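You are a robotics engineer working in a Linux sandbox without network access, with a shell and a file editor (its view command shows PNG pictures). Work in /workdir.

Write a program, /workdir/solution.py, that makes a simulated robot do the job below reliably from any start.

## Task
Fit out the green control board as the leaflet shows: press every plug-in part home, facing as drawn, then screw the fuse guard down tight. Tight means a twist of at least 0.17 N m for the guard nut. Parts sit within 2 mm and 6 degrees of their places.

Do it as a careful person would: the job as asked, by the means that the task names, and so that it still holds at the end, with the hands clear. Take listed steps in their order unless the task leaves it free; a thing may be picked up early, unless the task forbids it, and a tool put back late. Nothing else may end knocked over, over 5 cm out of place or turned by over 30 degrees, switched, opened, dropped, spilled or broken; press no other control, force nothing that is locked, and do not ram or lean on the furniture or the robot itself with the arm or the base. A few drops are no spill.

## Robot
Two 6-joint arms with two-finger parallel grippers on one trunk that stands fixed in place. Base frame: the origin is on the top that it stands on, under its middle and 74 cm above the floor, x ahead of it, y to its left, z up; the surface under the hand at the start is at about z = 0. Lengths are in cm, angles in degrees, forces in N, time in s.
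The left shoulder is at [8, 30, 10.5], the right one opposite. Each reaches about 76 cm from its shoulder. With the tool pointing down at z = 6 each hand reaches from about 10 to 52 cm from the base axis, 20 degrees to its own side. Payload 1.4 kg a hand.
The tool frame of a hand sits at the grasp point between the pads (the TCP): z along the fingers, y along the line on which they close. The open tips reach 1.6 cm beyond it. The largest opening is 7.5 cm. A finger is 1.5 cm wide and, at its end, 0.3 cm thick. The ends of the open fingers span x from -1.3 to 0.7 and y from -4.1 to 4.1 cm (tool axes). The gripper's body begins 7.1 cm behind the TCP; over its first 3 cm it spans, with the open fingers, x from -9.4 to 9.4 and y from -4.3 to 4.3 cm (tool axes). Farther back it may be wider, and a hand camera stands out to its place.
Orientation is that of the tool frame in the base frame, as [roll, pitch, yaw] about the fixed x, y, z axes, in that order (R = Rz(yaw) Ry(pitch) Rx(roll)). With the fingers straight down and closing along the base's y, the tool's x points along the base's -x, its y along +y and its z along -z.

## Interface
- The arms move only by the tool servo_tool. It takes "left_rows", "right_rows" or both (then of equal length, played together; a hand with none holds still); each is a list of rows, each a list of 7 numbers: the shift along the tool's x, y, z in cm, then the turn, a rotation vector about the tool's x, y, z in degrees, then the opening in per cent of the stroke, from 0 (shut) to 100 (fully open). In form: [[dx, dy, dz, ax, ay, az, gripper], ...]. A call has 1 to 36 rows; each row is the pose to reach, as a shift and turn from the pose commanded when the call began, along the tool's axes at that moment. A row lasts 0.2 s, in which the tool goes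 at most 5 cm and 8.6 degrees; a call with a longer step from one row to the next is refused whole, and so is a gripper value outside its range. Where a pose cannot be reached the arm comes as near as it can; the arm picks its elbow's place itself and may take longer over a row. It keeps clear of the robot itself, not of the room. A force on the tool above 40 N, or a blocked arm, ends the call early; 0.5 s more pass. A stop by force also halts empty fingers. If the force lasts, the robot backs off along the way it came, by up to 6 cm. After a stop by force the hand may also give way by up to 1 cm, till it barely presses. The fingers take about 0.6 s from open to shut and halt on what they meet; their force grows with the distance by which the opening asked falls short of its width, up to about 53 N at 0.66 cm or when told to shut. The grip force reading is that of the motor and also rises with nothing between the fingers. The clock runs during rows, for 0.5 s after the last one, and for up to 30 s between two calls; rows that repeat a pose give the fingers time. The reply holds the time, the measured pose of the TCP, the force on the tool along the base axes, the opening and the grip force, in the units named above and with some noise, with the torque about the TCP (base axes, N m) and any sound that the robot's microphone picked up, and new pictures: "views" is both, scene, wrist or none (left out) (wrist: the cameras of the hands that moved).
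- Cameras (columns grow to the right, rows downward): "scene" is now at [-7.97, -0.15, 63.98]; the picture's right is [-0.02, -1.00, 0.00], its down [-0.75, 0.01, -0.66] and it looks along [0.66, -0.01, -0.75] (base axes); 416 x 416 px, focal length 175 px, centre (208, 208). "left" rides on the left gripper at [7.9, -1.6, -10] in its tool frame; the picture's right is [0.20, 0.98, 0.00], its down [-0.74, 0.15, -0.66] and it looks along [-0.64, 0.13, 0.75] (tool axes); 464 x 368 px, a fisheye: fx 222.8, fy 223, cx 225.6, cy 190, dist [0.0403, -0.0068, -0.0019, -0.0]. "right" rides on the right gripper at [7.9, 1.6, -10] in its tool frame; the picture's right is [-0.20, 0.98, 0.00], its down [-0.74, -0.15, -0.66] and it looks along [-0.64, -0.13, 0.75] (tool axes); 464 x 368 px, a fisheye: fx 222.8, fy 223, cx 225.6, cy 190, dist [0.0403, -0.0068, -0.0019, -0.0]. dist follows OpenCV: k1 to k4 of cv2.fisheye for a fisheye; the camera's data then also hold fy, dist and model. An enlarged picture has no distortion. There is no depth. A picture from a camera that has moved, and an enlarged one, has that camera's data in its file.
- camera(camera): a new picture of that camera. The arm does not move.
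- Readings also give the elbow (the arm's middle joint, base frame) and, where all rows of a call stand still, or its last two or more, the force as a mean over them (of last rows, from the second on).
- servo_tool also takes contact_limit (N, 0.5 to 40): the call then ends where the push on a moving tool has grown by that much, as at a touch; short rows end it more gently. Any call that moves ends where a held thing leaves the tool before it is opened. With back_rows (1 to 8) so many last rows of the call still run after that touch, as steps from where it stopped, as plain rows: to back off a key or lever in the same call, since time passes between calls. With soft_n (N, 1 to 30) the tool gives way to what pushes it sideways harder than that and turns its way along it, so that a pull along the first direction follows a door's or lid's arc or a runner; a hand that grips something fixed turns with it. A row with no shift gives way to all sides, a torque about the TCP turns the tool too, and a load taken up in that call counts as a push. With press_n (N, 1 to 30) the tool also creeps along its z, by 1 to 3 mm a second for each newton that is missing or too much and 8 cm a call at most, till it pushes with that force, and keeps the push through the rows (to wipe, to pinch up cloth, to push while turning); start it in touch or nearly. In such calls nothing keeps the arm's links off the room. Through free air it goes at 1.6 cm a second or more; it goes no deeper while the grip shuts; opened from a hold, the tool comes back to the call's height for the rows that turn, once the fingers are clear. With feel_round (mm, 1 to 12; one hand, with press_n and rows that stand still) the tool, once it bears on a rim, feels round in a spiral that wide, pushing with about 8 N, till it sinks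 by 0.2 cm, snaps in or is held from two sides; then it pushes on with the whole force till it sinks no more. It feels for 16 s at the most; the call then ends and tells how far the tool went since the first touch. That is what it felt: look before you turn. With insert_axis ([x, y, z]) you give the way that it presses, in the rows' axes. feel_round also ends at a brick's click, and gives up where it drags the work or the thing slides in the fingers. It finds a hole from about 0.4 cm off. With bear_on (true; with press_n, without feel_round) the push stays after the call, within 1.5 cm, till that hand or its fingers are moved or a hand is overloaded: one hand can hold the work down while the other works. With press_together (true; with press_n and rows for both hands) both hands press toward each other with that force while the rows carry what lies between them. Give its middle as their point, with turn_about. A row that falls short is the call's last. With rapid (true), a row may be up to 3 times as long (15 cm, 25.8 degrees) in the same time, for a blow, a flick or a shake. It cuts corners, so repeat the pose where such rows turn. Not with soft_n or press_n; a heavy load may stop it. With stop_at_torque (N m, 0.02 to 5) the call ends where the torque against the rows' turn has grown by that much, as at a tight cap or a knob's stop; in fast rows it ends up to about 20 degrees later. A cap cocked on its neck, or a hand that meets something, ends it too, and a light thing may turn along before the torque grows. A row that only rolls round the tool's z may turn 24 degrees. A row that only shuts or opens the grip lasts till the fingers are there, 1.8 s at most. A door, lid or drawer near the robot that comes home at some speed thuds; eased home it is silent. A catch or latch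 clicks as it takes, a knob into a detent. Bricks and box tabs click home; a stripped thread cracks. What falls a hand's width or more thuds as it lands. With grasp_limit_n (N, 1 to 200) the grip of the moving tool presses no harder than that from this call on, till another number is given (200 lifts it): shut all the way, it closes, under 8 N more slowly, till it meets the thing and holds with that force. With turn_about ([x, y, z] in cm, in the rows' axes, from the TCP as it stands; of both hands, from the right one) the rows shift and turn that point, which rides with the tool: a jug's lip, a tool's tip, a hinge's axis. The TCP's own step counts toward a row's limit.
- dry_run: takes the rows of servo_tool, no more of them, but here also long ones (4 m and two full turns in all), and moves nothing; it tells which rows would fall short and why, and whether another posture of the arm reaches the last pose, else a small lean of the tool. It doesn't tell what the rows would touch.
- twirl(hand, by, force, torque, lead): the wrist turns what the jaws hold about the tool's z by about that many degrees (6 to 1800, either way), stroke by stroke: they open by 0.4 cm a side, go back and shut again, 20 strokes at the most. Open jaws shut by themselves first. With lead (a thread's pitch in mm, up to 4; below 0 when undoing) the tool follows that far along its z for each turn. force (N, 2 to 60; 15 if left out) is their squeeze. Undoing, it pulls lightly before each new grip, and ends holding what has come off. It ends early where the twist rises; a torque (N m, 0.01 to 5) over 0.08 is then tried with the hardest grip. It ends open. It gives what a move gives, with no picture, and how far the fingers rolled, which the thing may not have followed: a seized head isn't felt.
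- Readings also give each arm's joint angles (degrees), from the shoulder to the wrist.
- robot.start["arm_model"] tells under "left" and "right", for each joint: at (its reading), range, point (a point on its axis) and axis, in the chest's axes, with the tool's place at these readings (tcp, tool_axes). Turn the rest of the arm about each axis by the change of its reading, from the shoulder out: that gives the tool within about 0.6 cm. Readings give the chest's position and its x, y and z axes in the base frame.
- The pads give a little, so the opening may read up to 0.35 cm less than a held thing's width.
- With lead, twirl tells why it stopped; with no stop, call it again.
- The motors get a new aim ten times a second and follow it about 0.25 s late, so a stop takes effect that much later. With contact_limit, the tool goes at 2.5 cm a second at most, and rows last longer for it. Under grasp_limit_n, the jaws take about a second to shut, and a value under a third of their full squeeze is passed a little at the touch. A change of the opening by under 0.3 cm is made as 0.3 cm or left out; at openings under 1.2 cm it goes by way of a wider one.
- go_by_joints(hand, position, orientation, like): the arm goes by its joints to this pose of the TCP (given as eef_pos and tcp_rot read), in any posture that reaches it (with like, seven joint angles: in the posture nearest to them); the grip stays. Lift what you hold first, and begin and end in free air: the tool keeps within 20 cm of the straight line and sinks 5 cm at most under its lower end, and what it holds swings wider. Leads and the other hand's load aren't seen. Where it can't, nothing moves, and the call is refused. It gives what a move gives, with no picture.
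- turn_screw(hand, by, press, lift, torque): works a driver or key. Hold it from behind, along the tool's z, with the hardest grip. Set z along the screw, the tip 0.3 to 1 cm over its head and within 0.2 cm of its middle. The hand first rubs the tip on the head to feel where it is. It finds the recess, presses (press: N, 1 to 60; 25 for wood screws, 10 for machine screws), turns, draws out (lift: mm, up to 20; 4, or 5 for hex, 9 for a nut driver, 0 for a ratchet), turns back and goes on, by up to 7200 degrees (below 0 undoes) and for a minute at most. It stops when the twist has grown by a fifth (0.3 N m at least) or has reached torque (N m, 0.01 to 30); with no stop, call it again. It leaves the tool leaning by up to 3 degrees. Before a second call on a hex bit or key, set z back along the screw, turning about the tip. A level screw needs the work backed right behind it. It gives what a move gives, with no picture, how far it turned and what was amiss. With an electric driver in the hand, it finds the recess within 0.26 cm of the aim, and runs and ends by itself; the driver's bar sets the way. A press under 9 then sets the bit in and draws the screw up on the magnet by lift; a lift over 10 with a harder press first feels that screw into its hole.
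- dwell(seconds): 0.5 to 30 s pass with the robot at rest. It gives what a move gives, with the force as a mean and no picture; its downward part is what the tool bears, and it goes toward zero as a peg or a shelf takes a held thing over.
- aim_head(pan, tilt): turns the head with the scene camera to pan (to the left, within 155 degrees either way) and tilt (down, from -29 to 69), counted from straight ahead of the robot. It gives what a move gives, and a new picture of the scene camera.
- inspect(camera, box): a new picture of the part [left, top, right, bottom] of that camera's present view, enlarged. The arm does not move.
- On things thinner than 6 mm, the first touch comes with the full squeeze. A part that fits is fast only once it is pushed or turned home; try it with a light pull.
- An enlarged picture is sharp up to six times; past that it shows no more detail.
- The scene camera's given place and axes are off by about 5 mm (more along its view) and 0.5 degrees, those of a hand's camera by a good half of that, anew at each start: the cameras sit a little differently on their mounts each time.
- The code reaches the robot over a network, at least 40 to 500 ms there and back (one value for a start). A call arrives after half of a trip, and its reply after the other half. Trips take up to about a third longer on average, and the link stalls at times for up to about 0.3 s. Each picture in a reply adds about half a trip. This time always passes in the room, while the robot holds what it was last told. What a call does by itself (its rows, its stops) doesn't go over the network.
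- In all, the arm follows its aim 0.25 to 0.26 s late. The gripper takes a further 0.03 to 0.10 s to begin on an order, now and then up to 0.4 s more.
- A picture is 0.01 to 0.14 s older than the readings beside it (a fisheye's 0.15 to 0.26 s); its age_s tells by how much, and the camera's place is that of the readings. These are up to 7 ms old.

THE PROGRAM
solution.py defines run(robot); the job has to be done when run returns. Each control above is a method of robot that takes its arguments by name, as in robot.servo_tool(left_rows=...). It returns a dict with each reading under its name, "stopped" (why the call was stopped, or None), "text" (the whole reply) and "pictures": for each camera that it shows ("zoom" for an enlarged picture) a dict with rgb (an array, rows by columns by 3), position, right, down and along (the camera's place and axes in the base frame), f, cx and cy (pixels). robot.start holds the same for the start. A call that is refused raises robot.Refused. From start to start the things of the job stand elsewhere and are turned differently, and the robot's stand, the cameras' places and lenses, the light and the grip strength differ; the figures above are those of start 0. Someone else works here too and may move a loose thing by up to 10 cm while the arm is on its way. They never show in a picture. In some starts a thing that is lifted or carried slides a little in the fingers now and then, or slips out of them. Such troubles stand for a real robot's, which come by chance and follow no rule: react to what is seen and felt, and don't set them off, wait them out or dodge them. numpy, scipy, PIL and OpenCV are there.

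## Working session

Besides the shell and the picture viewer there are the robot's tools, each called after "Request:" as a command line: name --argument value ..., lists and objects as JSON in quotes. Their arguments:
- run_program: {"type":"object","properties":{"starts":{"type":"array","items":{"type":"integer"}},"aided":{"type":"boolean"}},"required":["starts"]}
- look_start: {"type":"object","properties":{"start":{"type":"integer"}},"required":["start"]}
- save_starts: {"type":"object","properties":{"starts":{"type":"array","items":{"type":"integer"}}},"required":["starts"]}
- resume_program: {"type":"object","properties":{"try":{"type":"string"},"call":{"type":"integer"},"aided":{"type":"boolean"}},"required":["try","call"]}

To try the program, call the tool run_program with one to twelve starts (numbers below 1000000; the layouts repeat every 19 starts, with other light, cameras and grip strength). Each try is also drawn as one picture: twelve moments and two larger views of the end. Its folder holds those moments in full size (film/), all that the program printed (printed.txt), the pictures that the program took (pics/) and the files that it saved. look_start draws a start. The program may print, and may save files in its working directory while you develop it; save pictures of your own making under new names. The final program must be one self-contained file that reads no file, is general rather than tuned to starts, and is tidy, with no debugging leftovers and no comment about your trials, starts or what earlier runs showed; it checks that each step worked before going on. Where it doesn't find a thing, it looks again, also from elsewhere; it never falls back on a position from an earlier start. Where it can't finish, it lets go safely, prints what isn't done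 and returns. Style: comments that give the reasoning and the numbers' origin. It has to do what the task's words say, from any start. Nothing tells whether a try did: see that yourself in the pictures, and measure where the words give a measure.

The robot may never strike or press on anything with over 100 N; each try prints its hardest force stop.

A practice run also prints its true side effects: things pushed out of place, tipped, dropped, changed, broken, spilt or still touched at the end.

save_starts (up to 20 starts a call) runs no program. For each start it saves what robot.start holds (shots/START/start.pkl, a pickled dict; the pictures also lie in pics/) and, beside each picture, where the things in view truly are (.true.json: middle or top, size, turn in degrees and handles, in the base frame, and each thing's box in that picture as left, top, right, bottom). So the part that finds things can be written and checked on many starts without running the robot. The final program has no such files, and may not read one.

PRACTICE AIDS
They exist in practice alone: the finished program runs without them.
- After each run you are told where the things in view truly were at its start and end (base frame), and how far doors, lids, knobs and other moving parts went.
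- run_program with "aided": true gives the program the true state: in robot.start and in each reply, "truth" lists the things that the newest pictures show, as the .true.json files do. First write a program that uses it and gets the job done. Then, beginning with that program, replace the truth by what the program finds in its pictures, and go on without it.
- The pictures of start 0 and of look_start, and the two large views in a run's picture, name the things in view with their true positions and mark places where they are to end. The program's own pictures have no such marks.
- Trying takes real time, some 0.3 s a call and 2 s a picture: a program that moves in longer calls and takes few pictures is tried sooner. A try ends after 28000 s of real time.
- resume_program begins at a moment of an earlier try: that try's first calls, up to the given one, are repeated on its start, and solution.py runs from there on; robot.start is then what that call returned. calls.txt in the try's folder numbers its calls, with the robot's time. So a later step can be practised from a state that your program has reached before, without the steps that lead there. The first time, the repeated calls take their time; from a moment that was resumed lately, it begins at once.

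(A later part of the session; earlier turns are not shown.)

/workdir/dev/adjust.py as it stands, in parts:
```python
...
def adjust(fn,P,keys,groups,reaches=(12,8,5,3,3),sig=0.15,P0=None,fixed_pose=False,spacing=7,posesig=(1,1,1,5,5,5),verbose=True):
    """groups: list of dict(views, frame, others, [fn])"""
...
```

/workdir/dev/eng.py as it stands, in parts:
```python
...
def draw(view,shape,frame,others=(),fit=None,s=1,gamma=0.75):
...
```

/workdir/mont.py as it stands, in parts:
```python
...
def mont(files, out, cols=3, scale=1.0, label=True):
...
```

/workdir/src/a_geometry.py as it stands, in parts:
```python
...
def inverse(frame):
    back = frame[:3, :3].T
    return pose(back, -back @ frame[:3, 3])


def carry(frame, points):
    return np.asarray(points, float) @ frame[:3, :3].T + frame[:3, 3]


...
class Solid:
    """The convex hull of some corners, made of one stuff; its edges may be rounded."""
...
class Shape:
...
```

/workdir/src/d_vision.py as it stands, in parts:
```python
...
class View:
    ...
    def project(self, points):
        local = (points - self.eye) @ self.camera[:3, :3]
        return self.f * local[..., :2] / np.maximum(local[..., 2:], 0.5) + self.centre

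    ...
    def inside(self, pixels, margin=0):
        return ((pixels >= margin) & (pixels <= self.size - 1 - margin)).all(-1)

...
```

View /workdir/tmp/a.png

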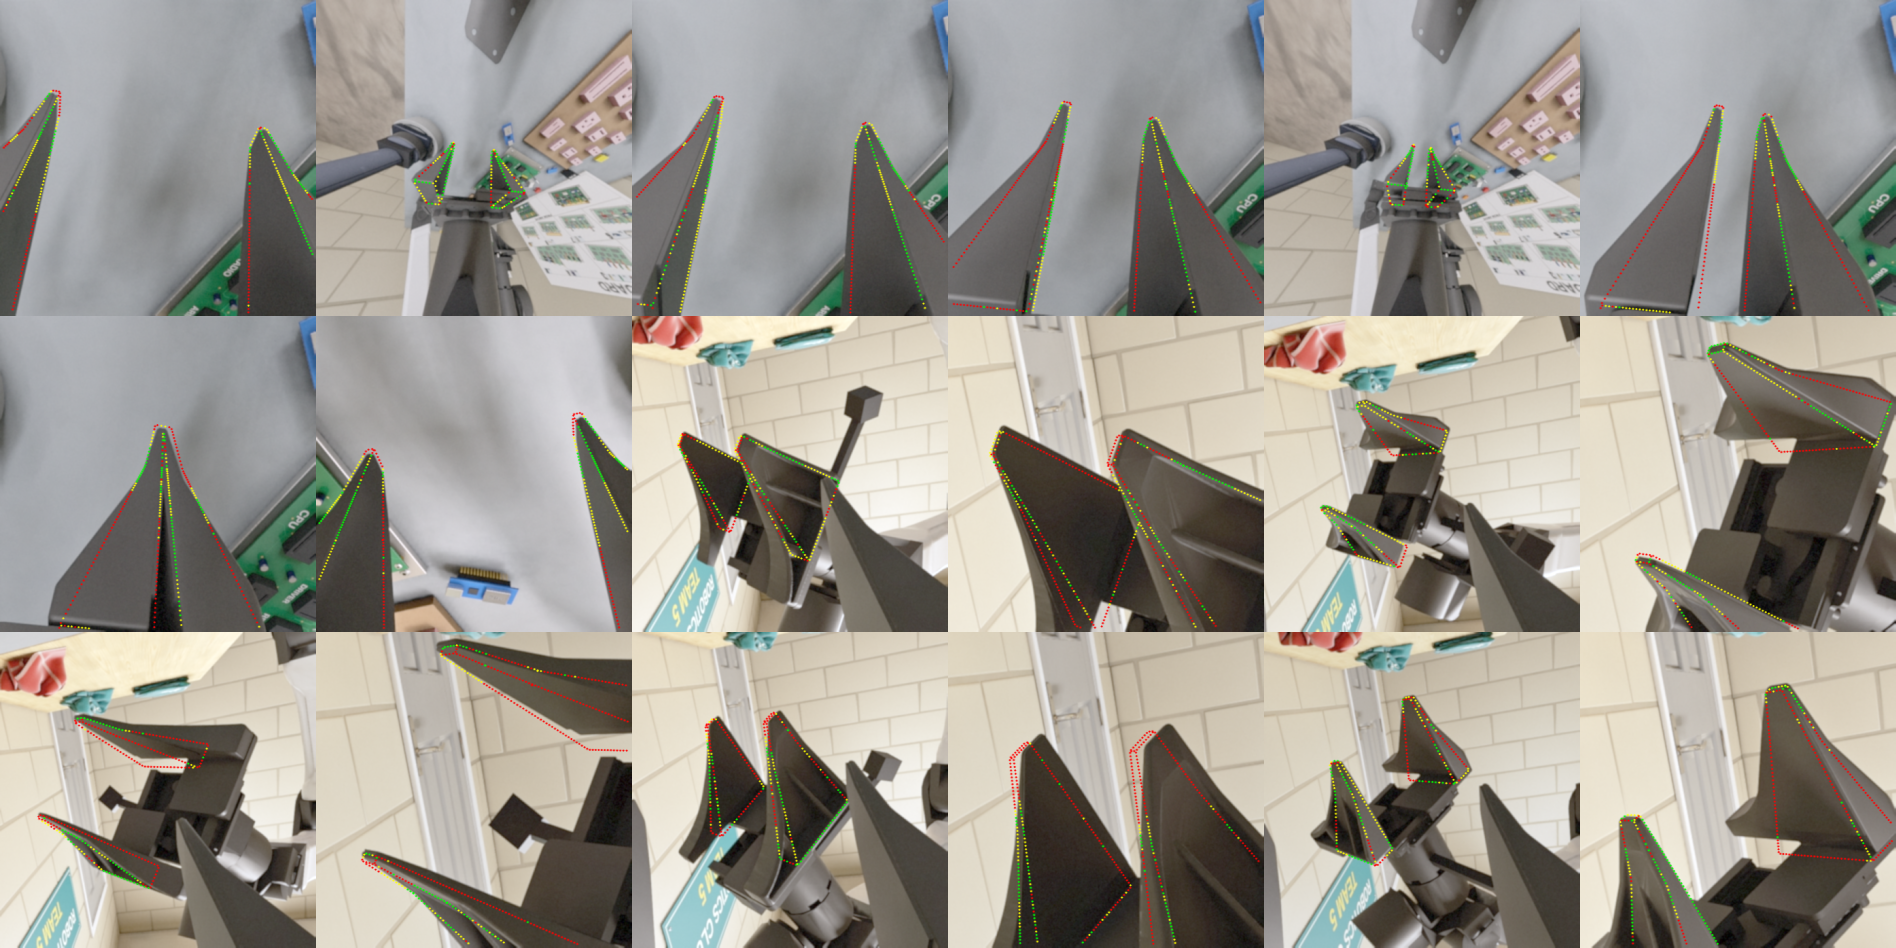

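```bash
cd /workdir; cat mont.py; cat > dev/v1.py <<'E'
from eng import *
ims=[]
for k in (1,7):
  for f in sorted(glob.glob(f'/workdir/runs/010_start{k}/p*.pkl')):
    p=pickle.load(open(f,'rb')); ims.append(p['rgb'][:,:,::-1].copy())
print(ims[0].shape,len(ims))
mont(ims,'/workdir/tmp/a.png',6,.75)
E
cd dev; python v1.py; cat ../shots/1/pics/000_scene.true.json | head -c 1500
```

```text
import sys, cv2, numpy as np
def mont(files, out, cols=3, scale=1.0, label=True):
    ims=[]
    for f in files:
        im=cv2.imread(f) if isinstance(f,str) else f
        if scale!=1: im=cv2.resize(im,None,fx=scale,fy=scale,interpolation=cv2.INTER_CUBIC if scale>1 else cv2.INTER_AREA)
        if label and isinstance(f,str):
            im=im.copy(); cv2.putText(im,f.split('/')[-1][:-4],(3,14),0,0.45,(0,255,255),1)
        ims.append(im)
    h=max(i.shape[0] for i in ims); w=max(i.shape[1] for i in ims)
    rows=(len(ims)+cols-1)//cols
    M=np.zeros((rows*h,cols*w,3),np.uint8)
    for k,i in enumerate(ims):
        M[(k//cols)*h:(k//cols)*h+i.shape[0],(k%cols)*w:(k%cols)*w+i.shape[1]]=i
    cv2.imwrite(out,M)
if __name__=='__main__':
    mont(sys.argv[4:],sys.argv[1],int(sys.argv[2]),float(sys.argv[3]))
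(416, 416, 3) 24
{"time_s": 0.0, "things": [{"name": "white standoff", "centre": [25.5, -52.3, 1.7], "size": [1.3, 1.3, 3.4], "yaw": 65.0, "tilt": 0, "foot_top_z": [0.0, 3.4], "box": [304, 161, 311, 169]}, {"name": "fuse guard", "centre": [39.2, -37.8, 2.3], "size": [20.0, 4.2, 0.4], "yaw": -95.0, "tilt": 0, "foot_top_z": [2.1, 2.5], "box": [238, 139, 279, 153]}, {"name": "yellow fuse", "centre": [41.4, -7.9, 0.5], "size": [0.9, 2.9, 2.9], "yaw": 122.0, "tilt": 90, "foot_top_z": [0.0, 0.9], "box": [188, 155, 197, 162]}, {"name": "green fuse", "centre": [22.0, 2.6, 1.9], "size": [0.9, 2.9, 2.9], "yaw": 107.0, "tilt": 90, "foot_top_z": [1.4, 2.3], "box": [170, 199, 180, 208]}, {"name": "orange fuse", "centre": [17.0, 0.9, 1.1], "size": [0.9, 2.9, 2.9], "yaw": 180.0, "tilt": 78, "foot_top_z": [-0.2, 2.4], "box": [178, 210, 187, 219]}, {"name": "blue fuse", "centre": [17.6, -4.3, 1.4], "size": [0.9, 2.9, 2.9], "yaw": -180.0, "tilt": 113, "foot_top_z": [0.0, 2.8], "box": [191, 205, 201, 215]}, {"name": "driver module", "centre": [15.9, 6.6, 1.4], "size": [2.0, 2.6, 2.7], "yaw": -62.0, "tilt": 180, "foot_top_z": [0.0, 2.7], "box": [163, 216, 172, 225]}, {"name": "driver module", "centre": [46.6, 16.0, 1.4], "size": [2.0, 2.6, 2.7], "yaw": -54.0, "tilt": 180, "foot_top_z": [0.0, 2.7], "box": [129, 155, 137, 164]}, {"name": "driver module", "centre": [44.3, 27.6, 1.4], "size": [2.0, 2.6, 2.7], "yaw": -32.0, "tilt": 180, "foot_top_z": [0.0, 2.7], "box": [100, 165, 109, 174]}, {"name": "cube relay", "c
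```

View /workdir/tmp/a.png

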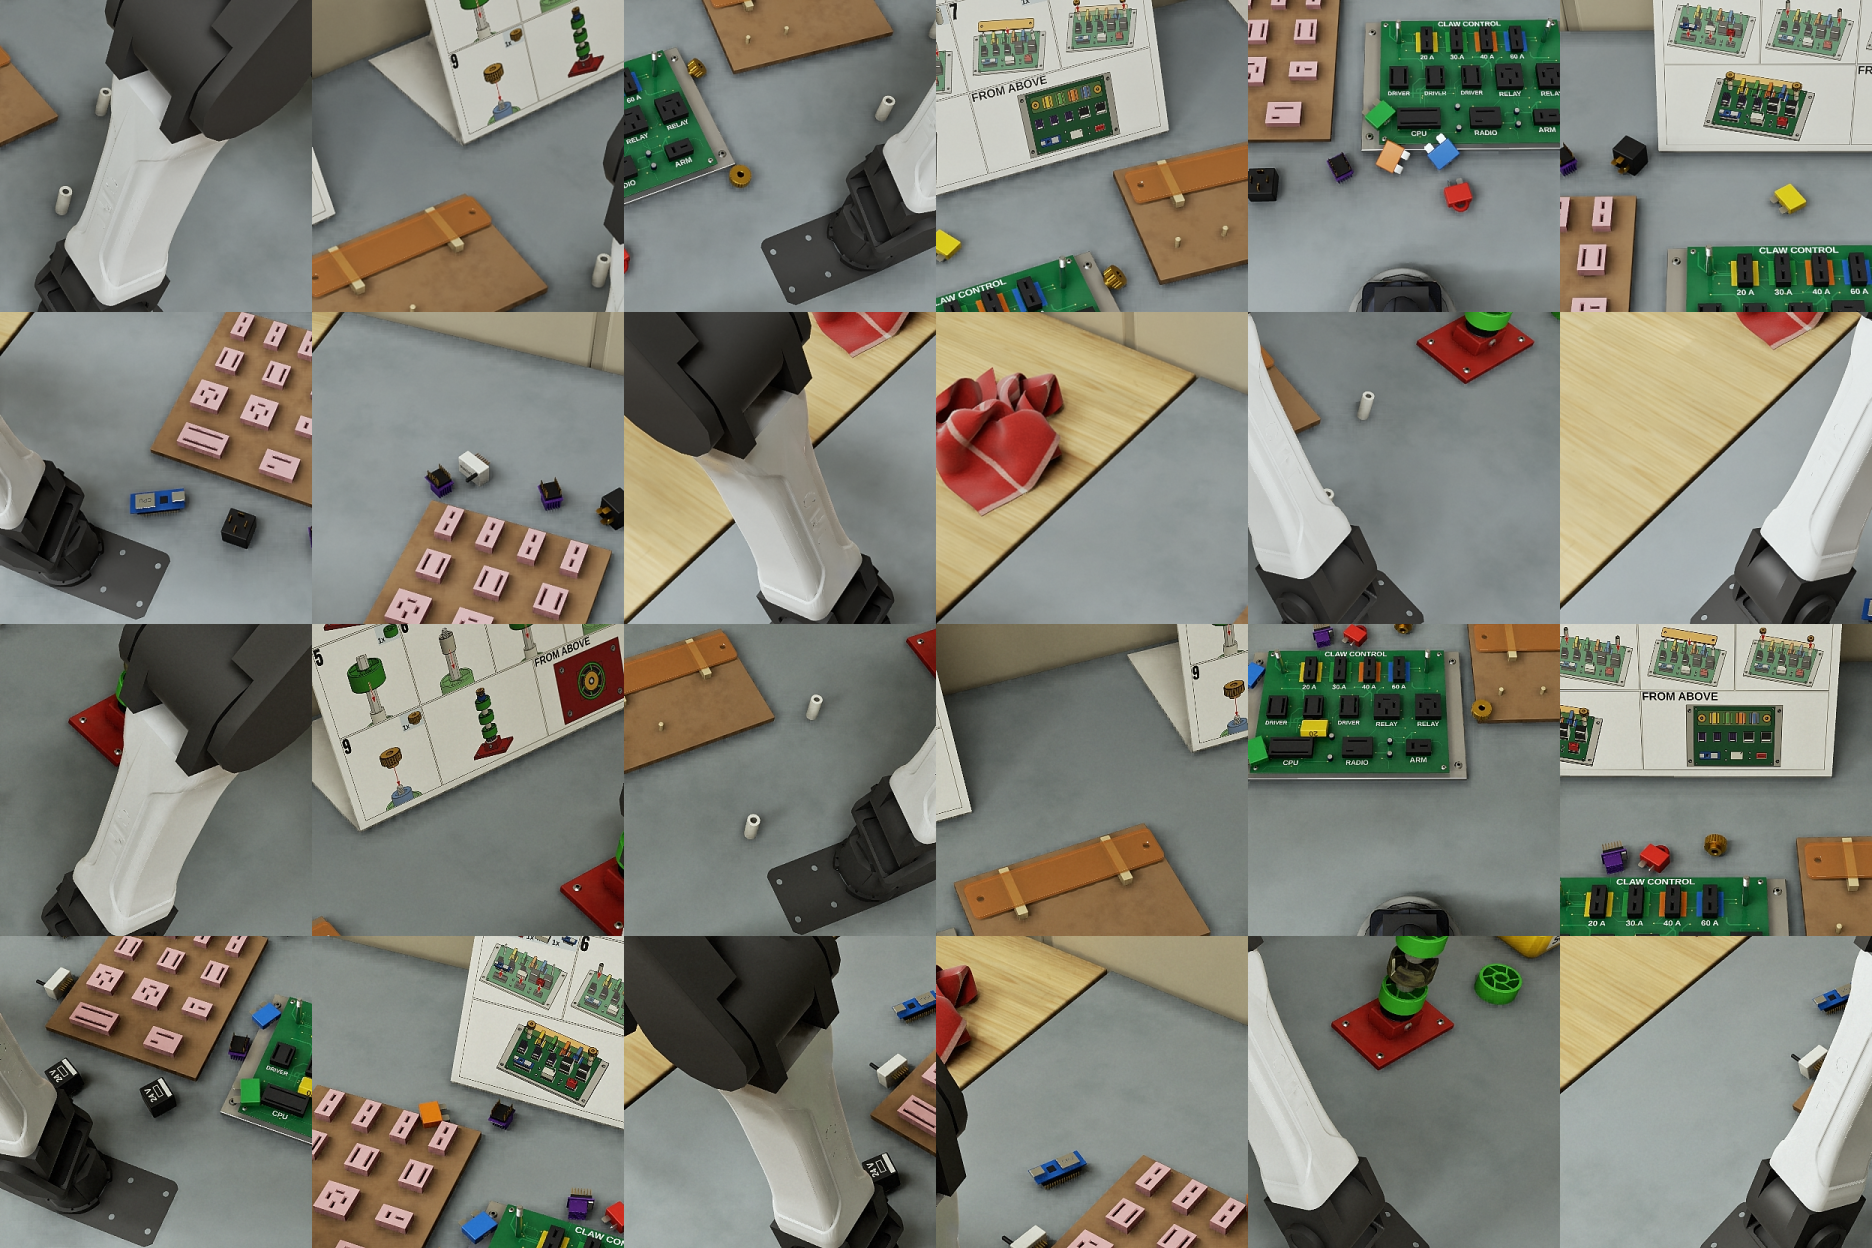

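```bash
cd /workdir
cat > dev/f1.py <<'E'
from models0 import *
from adjust import adjust
G,H=pickle.load(open('/workdir/tmp/fing.pkl','rb'))
print([(round(v.f),w) for v,w in G]); print([(round(v.f),w) for v,w,T in H])
ims=[draw(v,None,None,gamma=.5) for v,w,T in H]
mont(ims,'/workdir/tmp/a.png',5,.8)
E
cd dev; python f1.py
```

```text
[(552, 7.5), (108, 7.5), (552, 5.3), (552, 3.0), (108, 3.0), (552, 1.5), (552, 0.0), (552, 7.5), (108, 7.5), (552, 5.3), (552, 3.0), (108, 3.0), (552, 1.5), (552, 0.0)]
[(586, 7.5), (1213, 7.5), (587, 7.5), (1185, 7.5), (551, 7.5), (1181, 7.5), (577, 7.5), (1197, 7.5), (588, 7.5), (1180, 7.5), (556, 7.5), (1178, 7.5), (590, 7.5), (1197, 7.5), (606, 7.5), (1175, 7.5), (607, 7.5), (1181, 7.5), (463, 7.5), (1119, 7.5), (447, 7.5), (1155, 7.5), (446, 7.5), (1128, 7.5), (615, 7.5), (1178, 7.5)]
```

View /workdir/tmp/a.png

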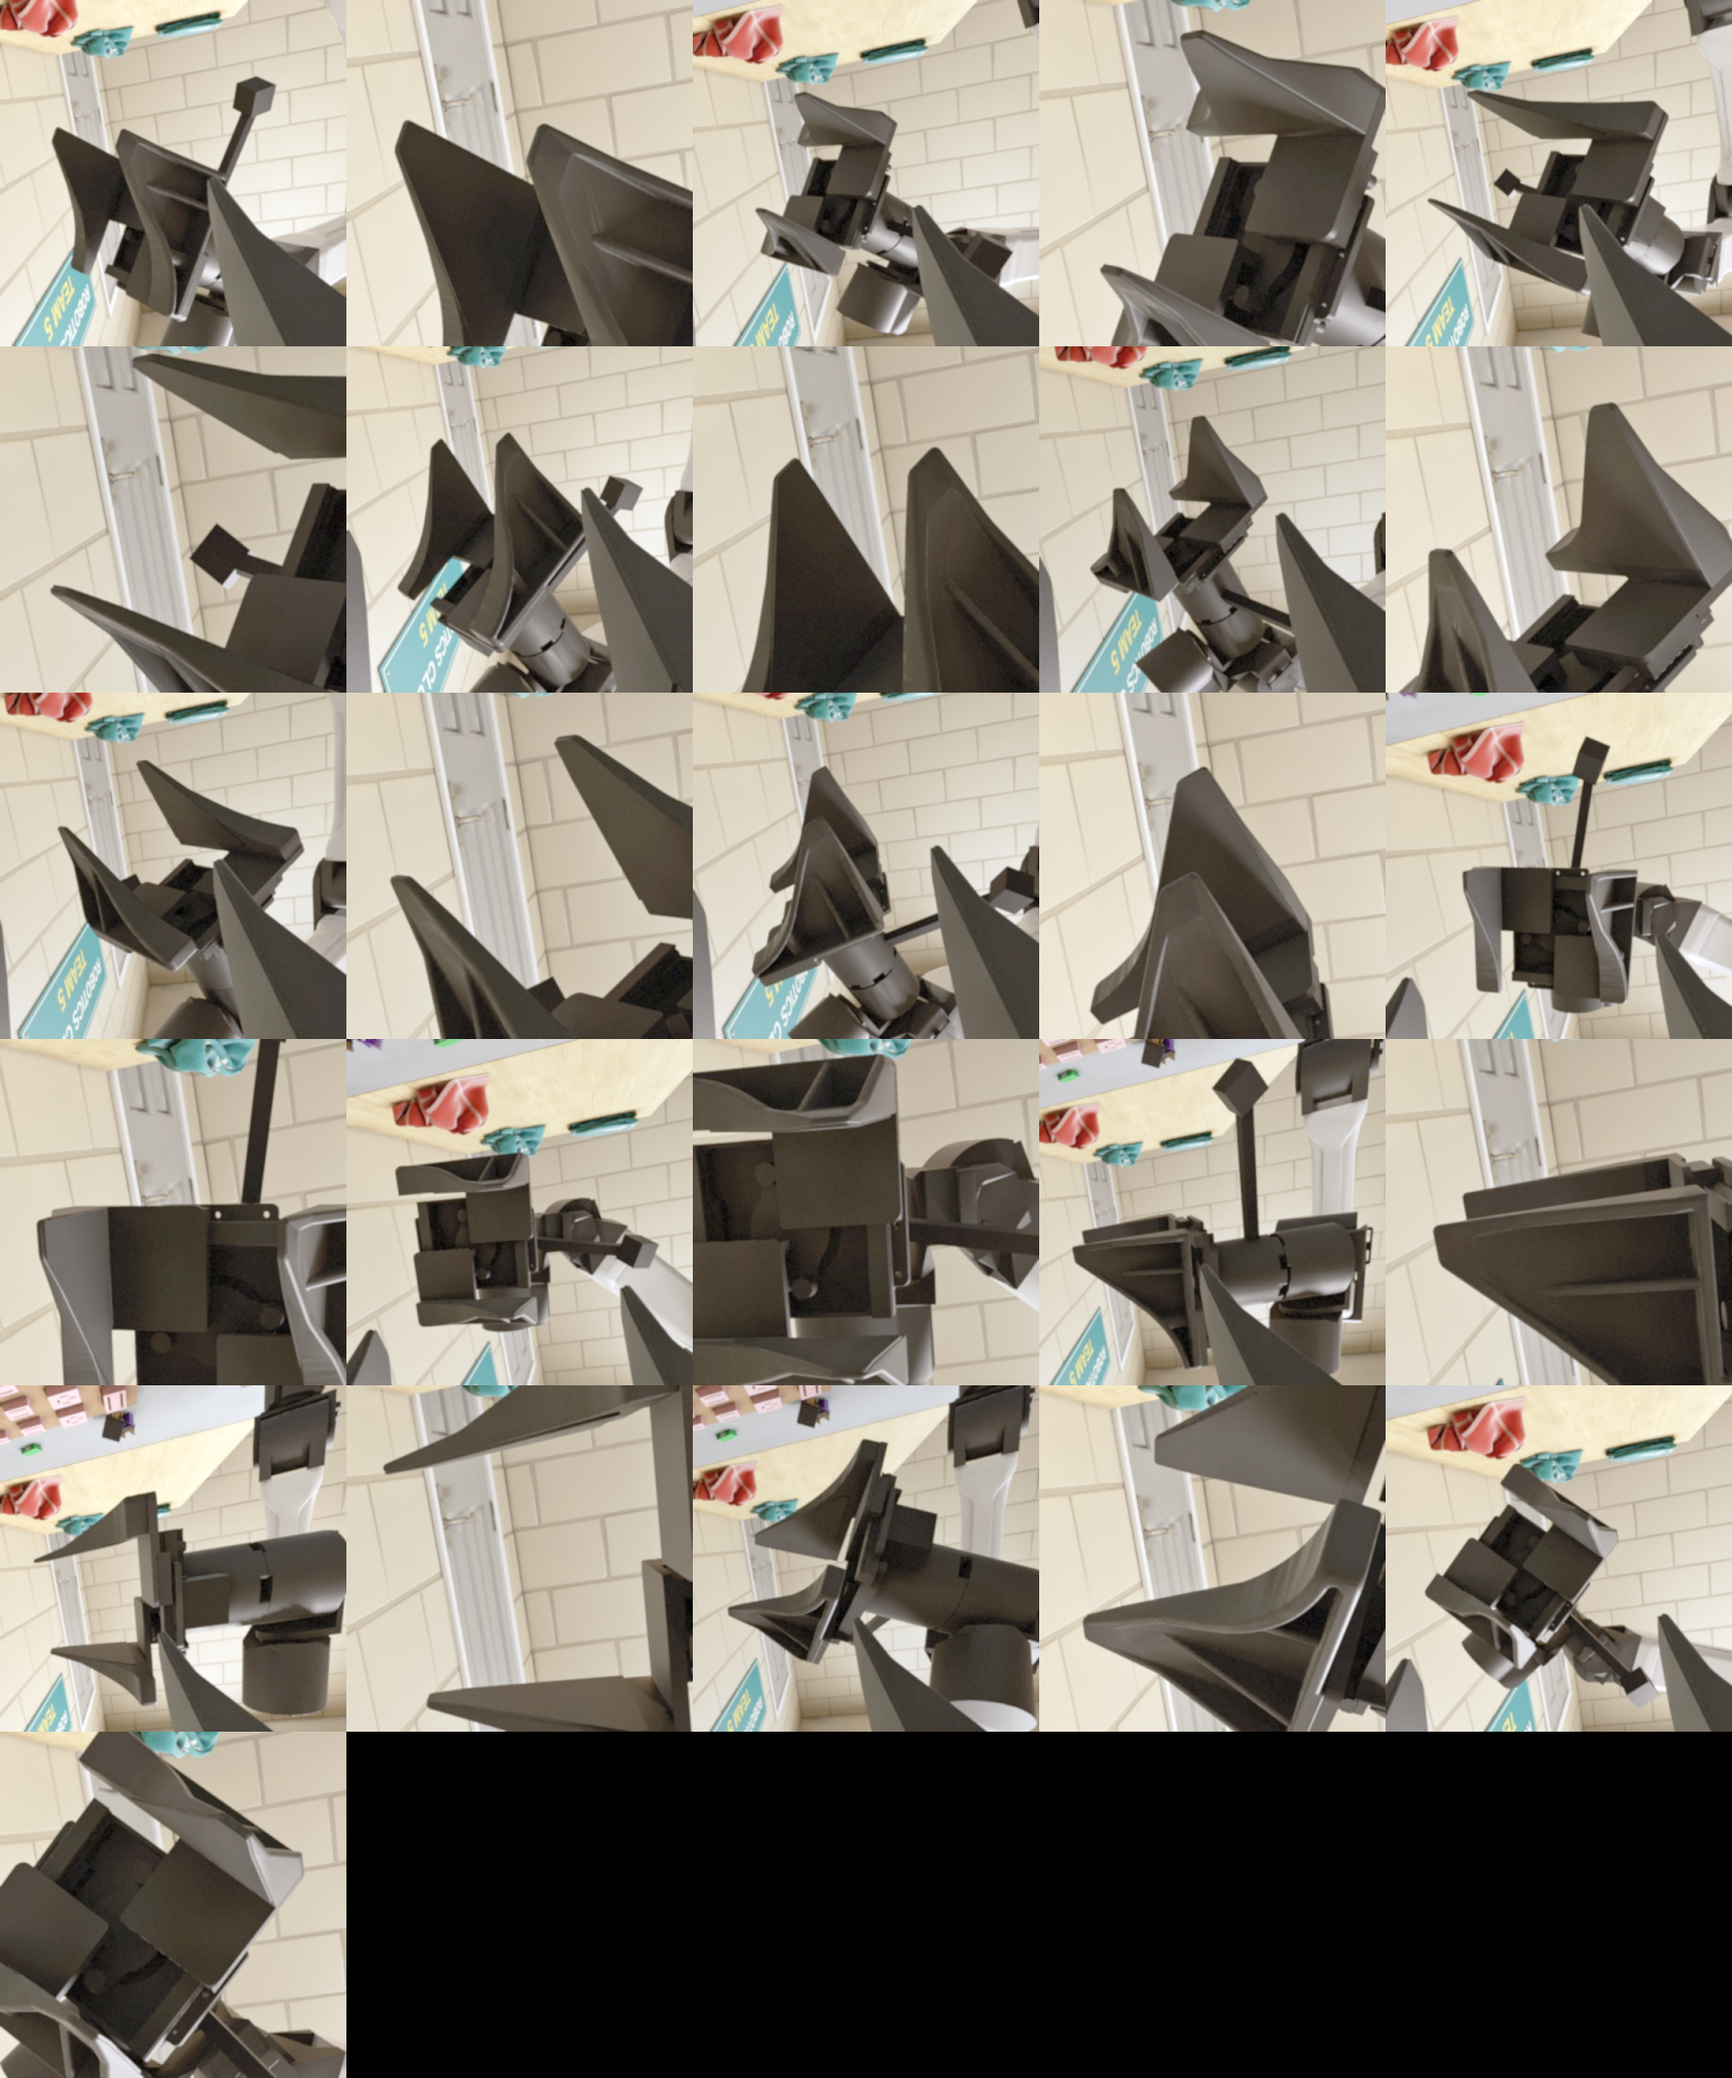

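```bash
cd /workdir; cat > dev/f2.py <<'E'
from models0 import *
G,H=pickle.load(open('/workdir/tmp/fing.pkl','rb'))
xs=np.arange(-11,10.5,.08); ys=np.arange(-7,7,.08); 
def carve(P):
    out=np.zeros(len(P))
    for v,w,T in H:
        u=v.project(carry(T['left'],P)); ins=v.inside(u,1)
        b=v.rgb.mean(-1); m=(b>1.05).astype(np.float32)
        ui=np.clip(np.round(u).astype(int),0,v.size-1); out+=ins*m[ui[:,1],ui[:,0]]
    return out
ims=[]
for z in (1.5,1.2,.8,0,-1,-2,-3,-4,-5,-5.6,-6.2,-7,-8,-9,-10,-12):
    g=np.stack(np.meshgrid(xs,ys),-1).reshape(-1,2); o=carve(np.c_[g,np.full(len(g),z)]).reshape(len(ys),len(xs))
    im=np.dstack([np.clip(o*70,0,255)]*3).astype('uint8'); im=cv2.resize(im,None,fx=1.7,fy=1.7,interpolation=cv2.INTER_NEAREST)
    for x in range(-10,11,2): cv2.line(im,(int((x+11)/.08*1.7),0),(int((x+11)/.08*1.7),999),(0,0,200) if x==0 else (200,160,0),1)
    for y in range(-6,7,2): cv2.line(im,(0,int((y+7)/.08*1.7)),(999,int((y+7)/.08*1.7)),(0,0,200) if y==0 else (200,160,0),1)
    cv2.putText(im,str(z),(3,16),0,.6,(0,0,255),2); ims.append(im)
    if z>-6.5:
      for s in(-1,1):
        m=(o<=1)&(s*ys[:,None]>2.5)&(xs[None]<4)
        if m.any(): i,j=np.nonzero(m); print(z,s,'x',xs[j].min().round(2),xs[j].max().round(2),'y',np.abs(ys[i]).min().round(2),np.abs(ys[i]).max().round(2))
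mont(ims,'/workdir/tmp/a.png',4,1)
E
cd dev; python f2.py
```

```text
1.5 -1 x -10.44 0.52 y 3.96 6.92
1.5 1 x -0.28 0.2 y 3.56 3.88
1.2 -1 x -0.52 0.6 y 3.88 4.36
1.2 1 x -0.6 0.2 y 3.56 3.96
0.8 -1 x -1.08 0.76 y 3.72 4.52
0.8 1 x -0.92 0.36 y 3.56 4.12
0 -1 x -1.8 0.84 y 3.8 5.48
0 1 x -1.64 0.44 y 3.48 4.44
-1 -1 x -3.08 0.84 y 3.32 5.4
-1 1 x -2.52 0.44 y 3.4 4.84
-2 -1 x -5.0 0.76 y 2.92 6.52
-2 1 x -3.48 0.76 y 2.76 5.24
-3 -1 x -6.36 0.84 y 3.4 6.2
-3 1 x -4.76 0.84 y 3.24 5.72
-4 -1 x -7.08 0.84 y 3.48 6.52
-4 1 x -6.92 0.76 y 2.6 6.2
-5 -1 x -8.92 1.64 y 3.64 7.0
-5 1 x -8.84 0.76 y 2.52 6.68
-5.6 -1 x -9.64 1.64 y 2.52 7.0
-5.6 1 x -9.32 0.68 y 2.52 6.92
-6.2 -1 x -9.8 1.32 y 2.52 7.0
-6.2 1 x -9.72 0.68 y 2.52 6.92
```

View /workdir/tmp/a.png

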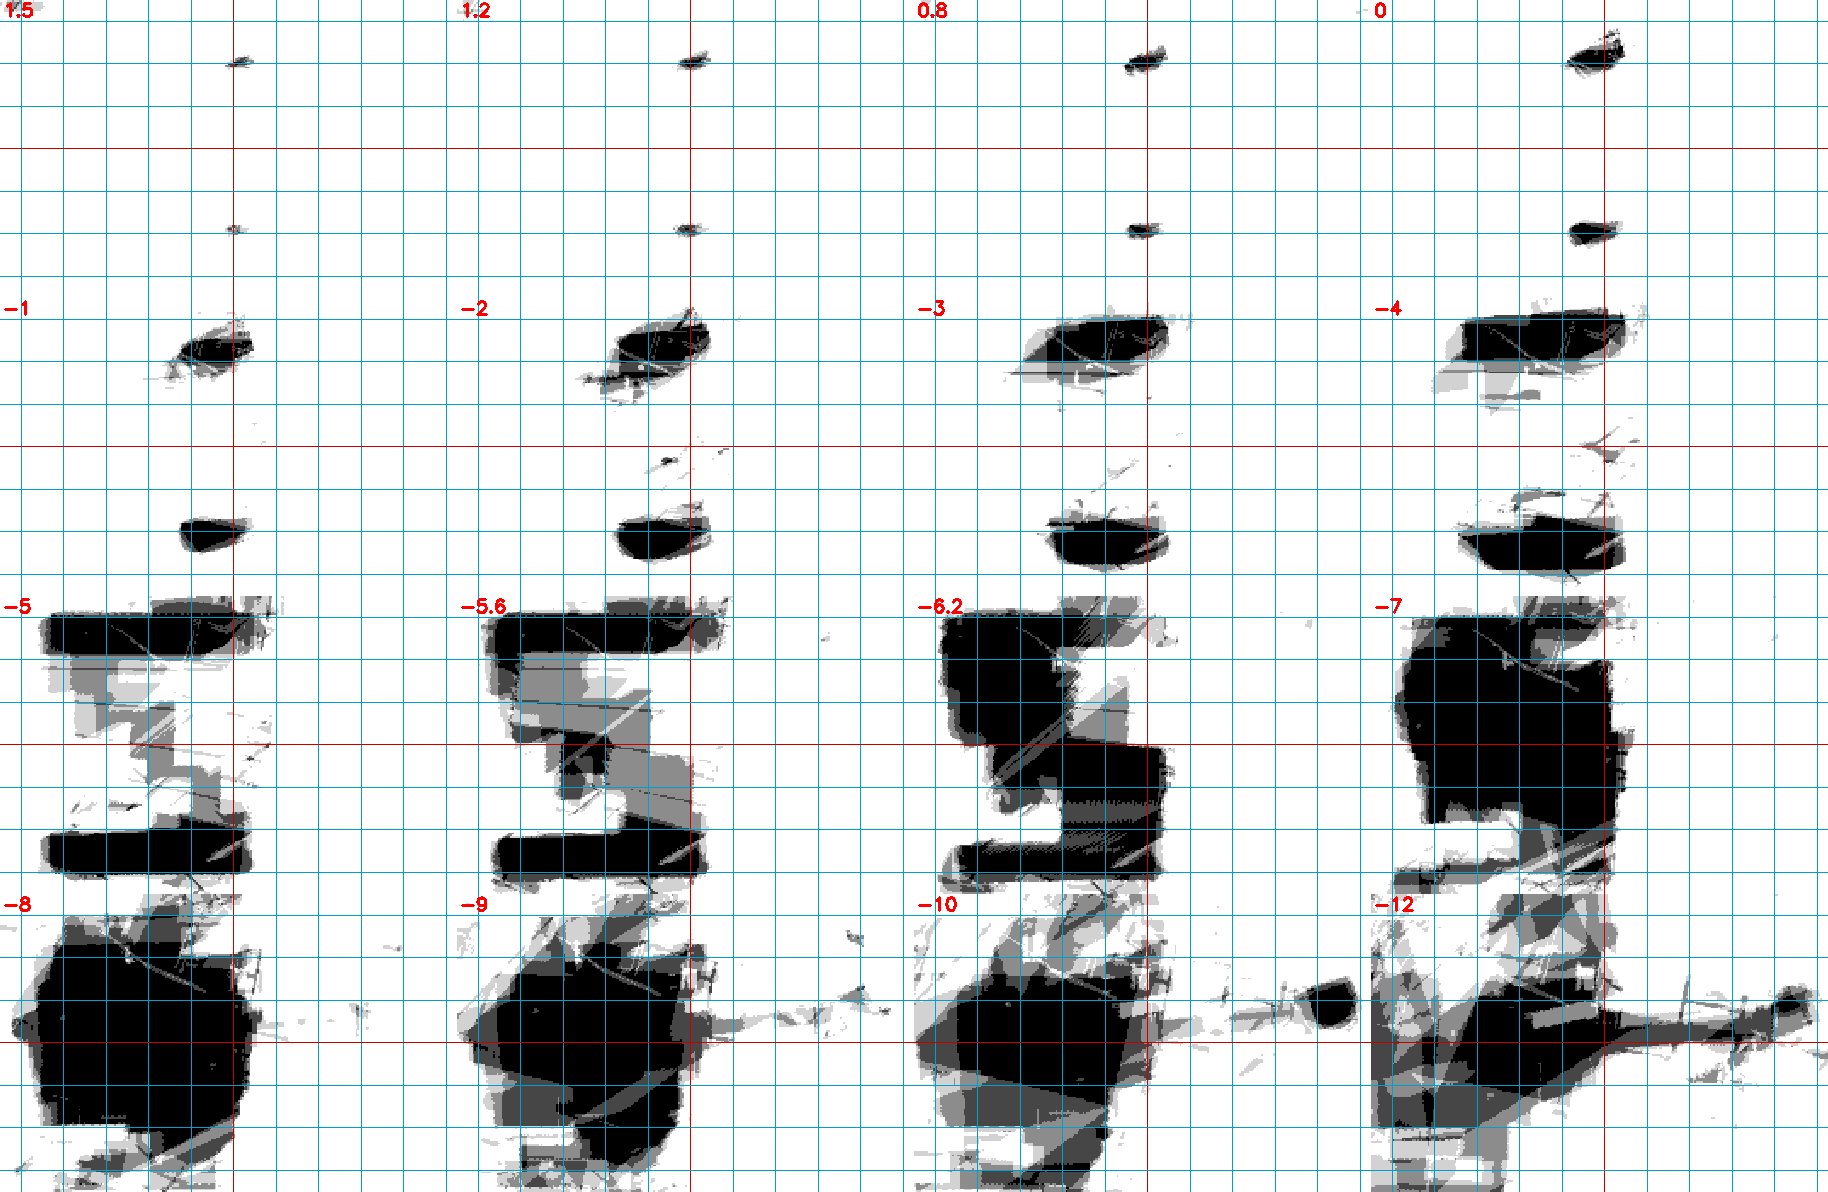

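```bash
cd /workdir; cat > dev/f3.py <<'E'
from models0 import *
from adjust import adjust
G,H=pickle.load(open('/workdir/tmp/fing.pkl','rb'))
R=[(1.55,.45,-.35,0.02,.25),(1.1,.55,-.7,0,.38),(0,.6,-1.6,0,.6),(-2,.65,-3.4,.1,1.45),(-3.5,.7,-5.3,.25,2.1),(-5,.7,-8.9,.35,2.4),(-6.2,.7,-9.2,.4,2.4)]
P={}
for i,r in enumerate(R):
    for n,v in zip('zabgt',r): P[f'{n}{i}']=v
    P[f'c{i}']=r[1]-.03
def fing(p,w):
    S=[]
    for s in(-1,1):
        rings=[[(x,s*(w/2+y),p[f'z{i}']) for x,y in((p[f'a{i}'],p[f'g{i}']),(p[f'c{i}'],p[f't{i}']),(p[f'b{i}'],p[f't{i}']),(p[f'b{i}'],p[f'g{i}']))] for i in range(len(R))]
        S+=[Solid(a+b,'black') for a,b in zip(rings,rings[1:])]
    return Shape(S)
STUFF_TABLE[STUFF_INDEX['black']]=(0,1e4,0,.4,.02,.75)
groups=[]
for i in range(0,len(H),2):
    groups.append(dict(views=[H[i][0],H[i+1][0]],frame=H[i][2]['left'],others=[(fing(P,7.5),H[i][2]['right'])],fn=lambda p:fing(p,7.5)))
fn75=lambda p:fing(p,7.5)
for g in groups: g['fn']=fn75
keys=[k for k in P if k[0]!='z' or k=='z0']
P1=adjust(fn75,P,keys,groups,reaches=(16,12,8,5,4),sig=.25,posesig=(.2,.2,.2,.3,.3,.3),spacing=8)
print(np.array([(inverse(H[2*i][2]['left'])@g['frame'])[:3,3] for i,g in enumerate(groups)]).T)
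own=[dict(views=[v],frame=np.eye(4),others=[],fn=(lambda w:lambda p:fing(p,w))(w)) for v,w in G if v.f>300]
ims=[draw(g['views'][1],fing(P1,7.5),g['frame'],gamma=.5) for g in groups]+[draw(g['views'][0],g['fn'](P1),np.eye(4),gamma=.5) for g in own[:7]]
pickle.dump(P1,open('/workdir/tmp/PF1.pkl','wb'))
mont(ims,'/workdir/tmp/a.png',5,.8)
E
cd dev; time python f3.py
```

```text
reach 16 support 0.427
reach 12 support 0.533
reach 8 support 0.586
reach 5 support 0.628
reach 4 support 0.646
z0=1.815(18) a0=0.720(47) b0=-0.371(43) g0=0.027(11) t0=0.309(12) c0=0.695(48) a1=0.744(44) b1=-1.030(44) g1=0.023(11) t1=0.445(13) c1=0.711(44) a2=0.749(42) b2=-2.030(42) g2=0.049(10) t2=0.607(13) c2=0.705(43) a3=0.747(42) b3=-3.828(43) g3=0.167(11) t3=1.220(14) c3=0.701(43) a4=0.773(44) b4=-5.242(52) g4=0.277(13) t4=1.886(18) c4=0.687(44) a5=0.769(45) b5=-9.173(47) g5=0.356(11) t5=2.404(14) c5=0.693(45) a6=0.786(48) b6=-9.520(58) g6=0.659(15) t6=2.364(27) c6=0.745(52)
[[ 0.23   0.118  0.015  0.485 -0.125  0.133  0.1   -0.343 -0.246  0.03  -0.346  0.319  0.107]
 [ 0.331 -0.056 -0.185 -0.135  0.076 -0.245 -0.017 -0.056 -0.093  0.58   0.025 -0.737 -0.16 ]
 [-0.451 -0.183 -0.136 -0.374 -0.222 -0.194 -0.263 -0.113 -0.036 -0.068  0.093  0.198 -0.19 ]]
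real	0m2.974s
user	0m2.738s
sys	0m0.205s
```

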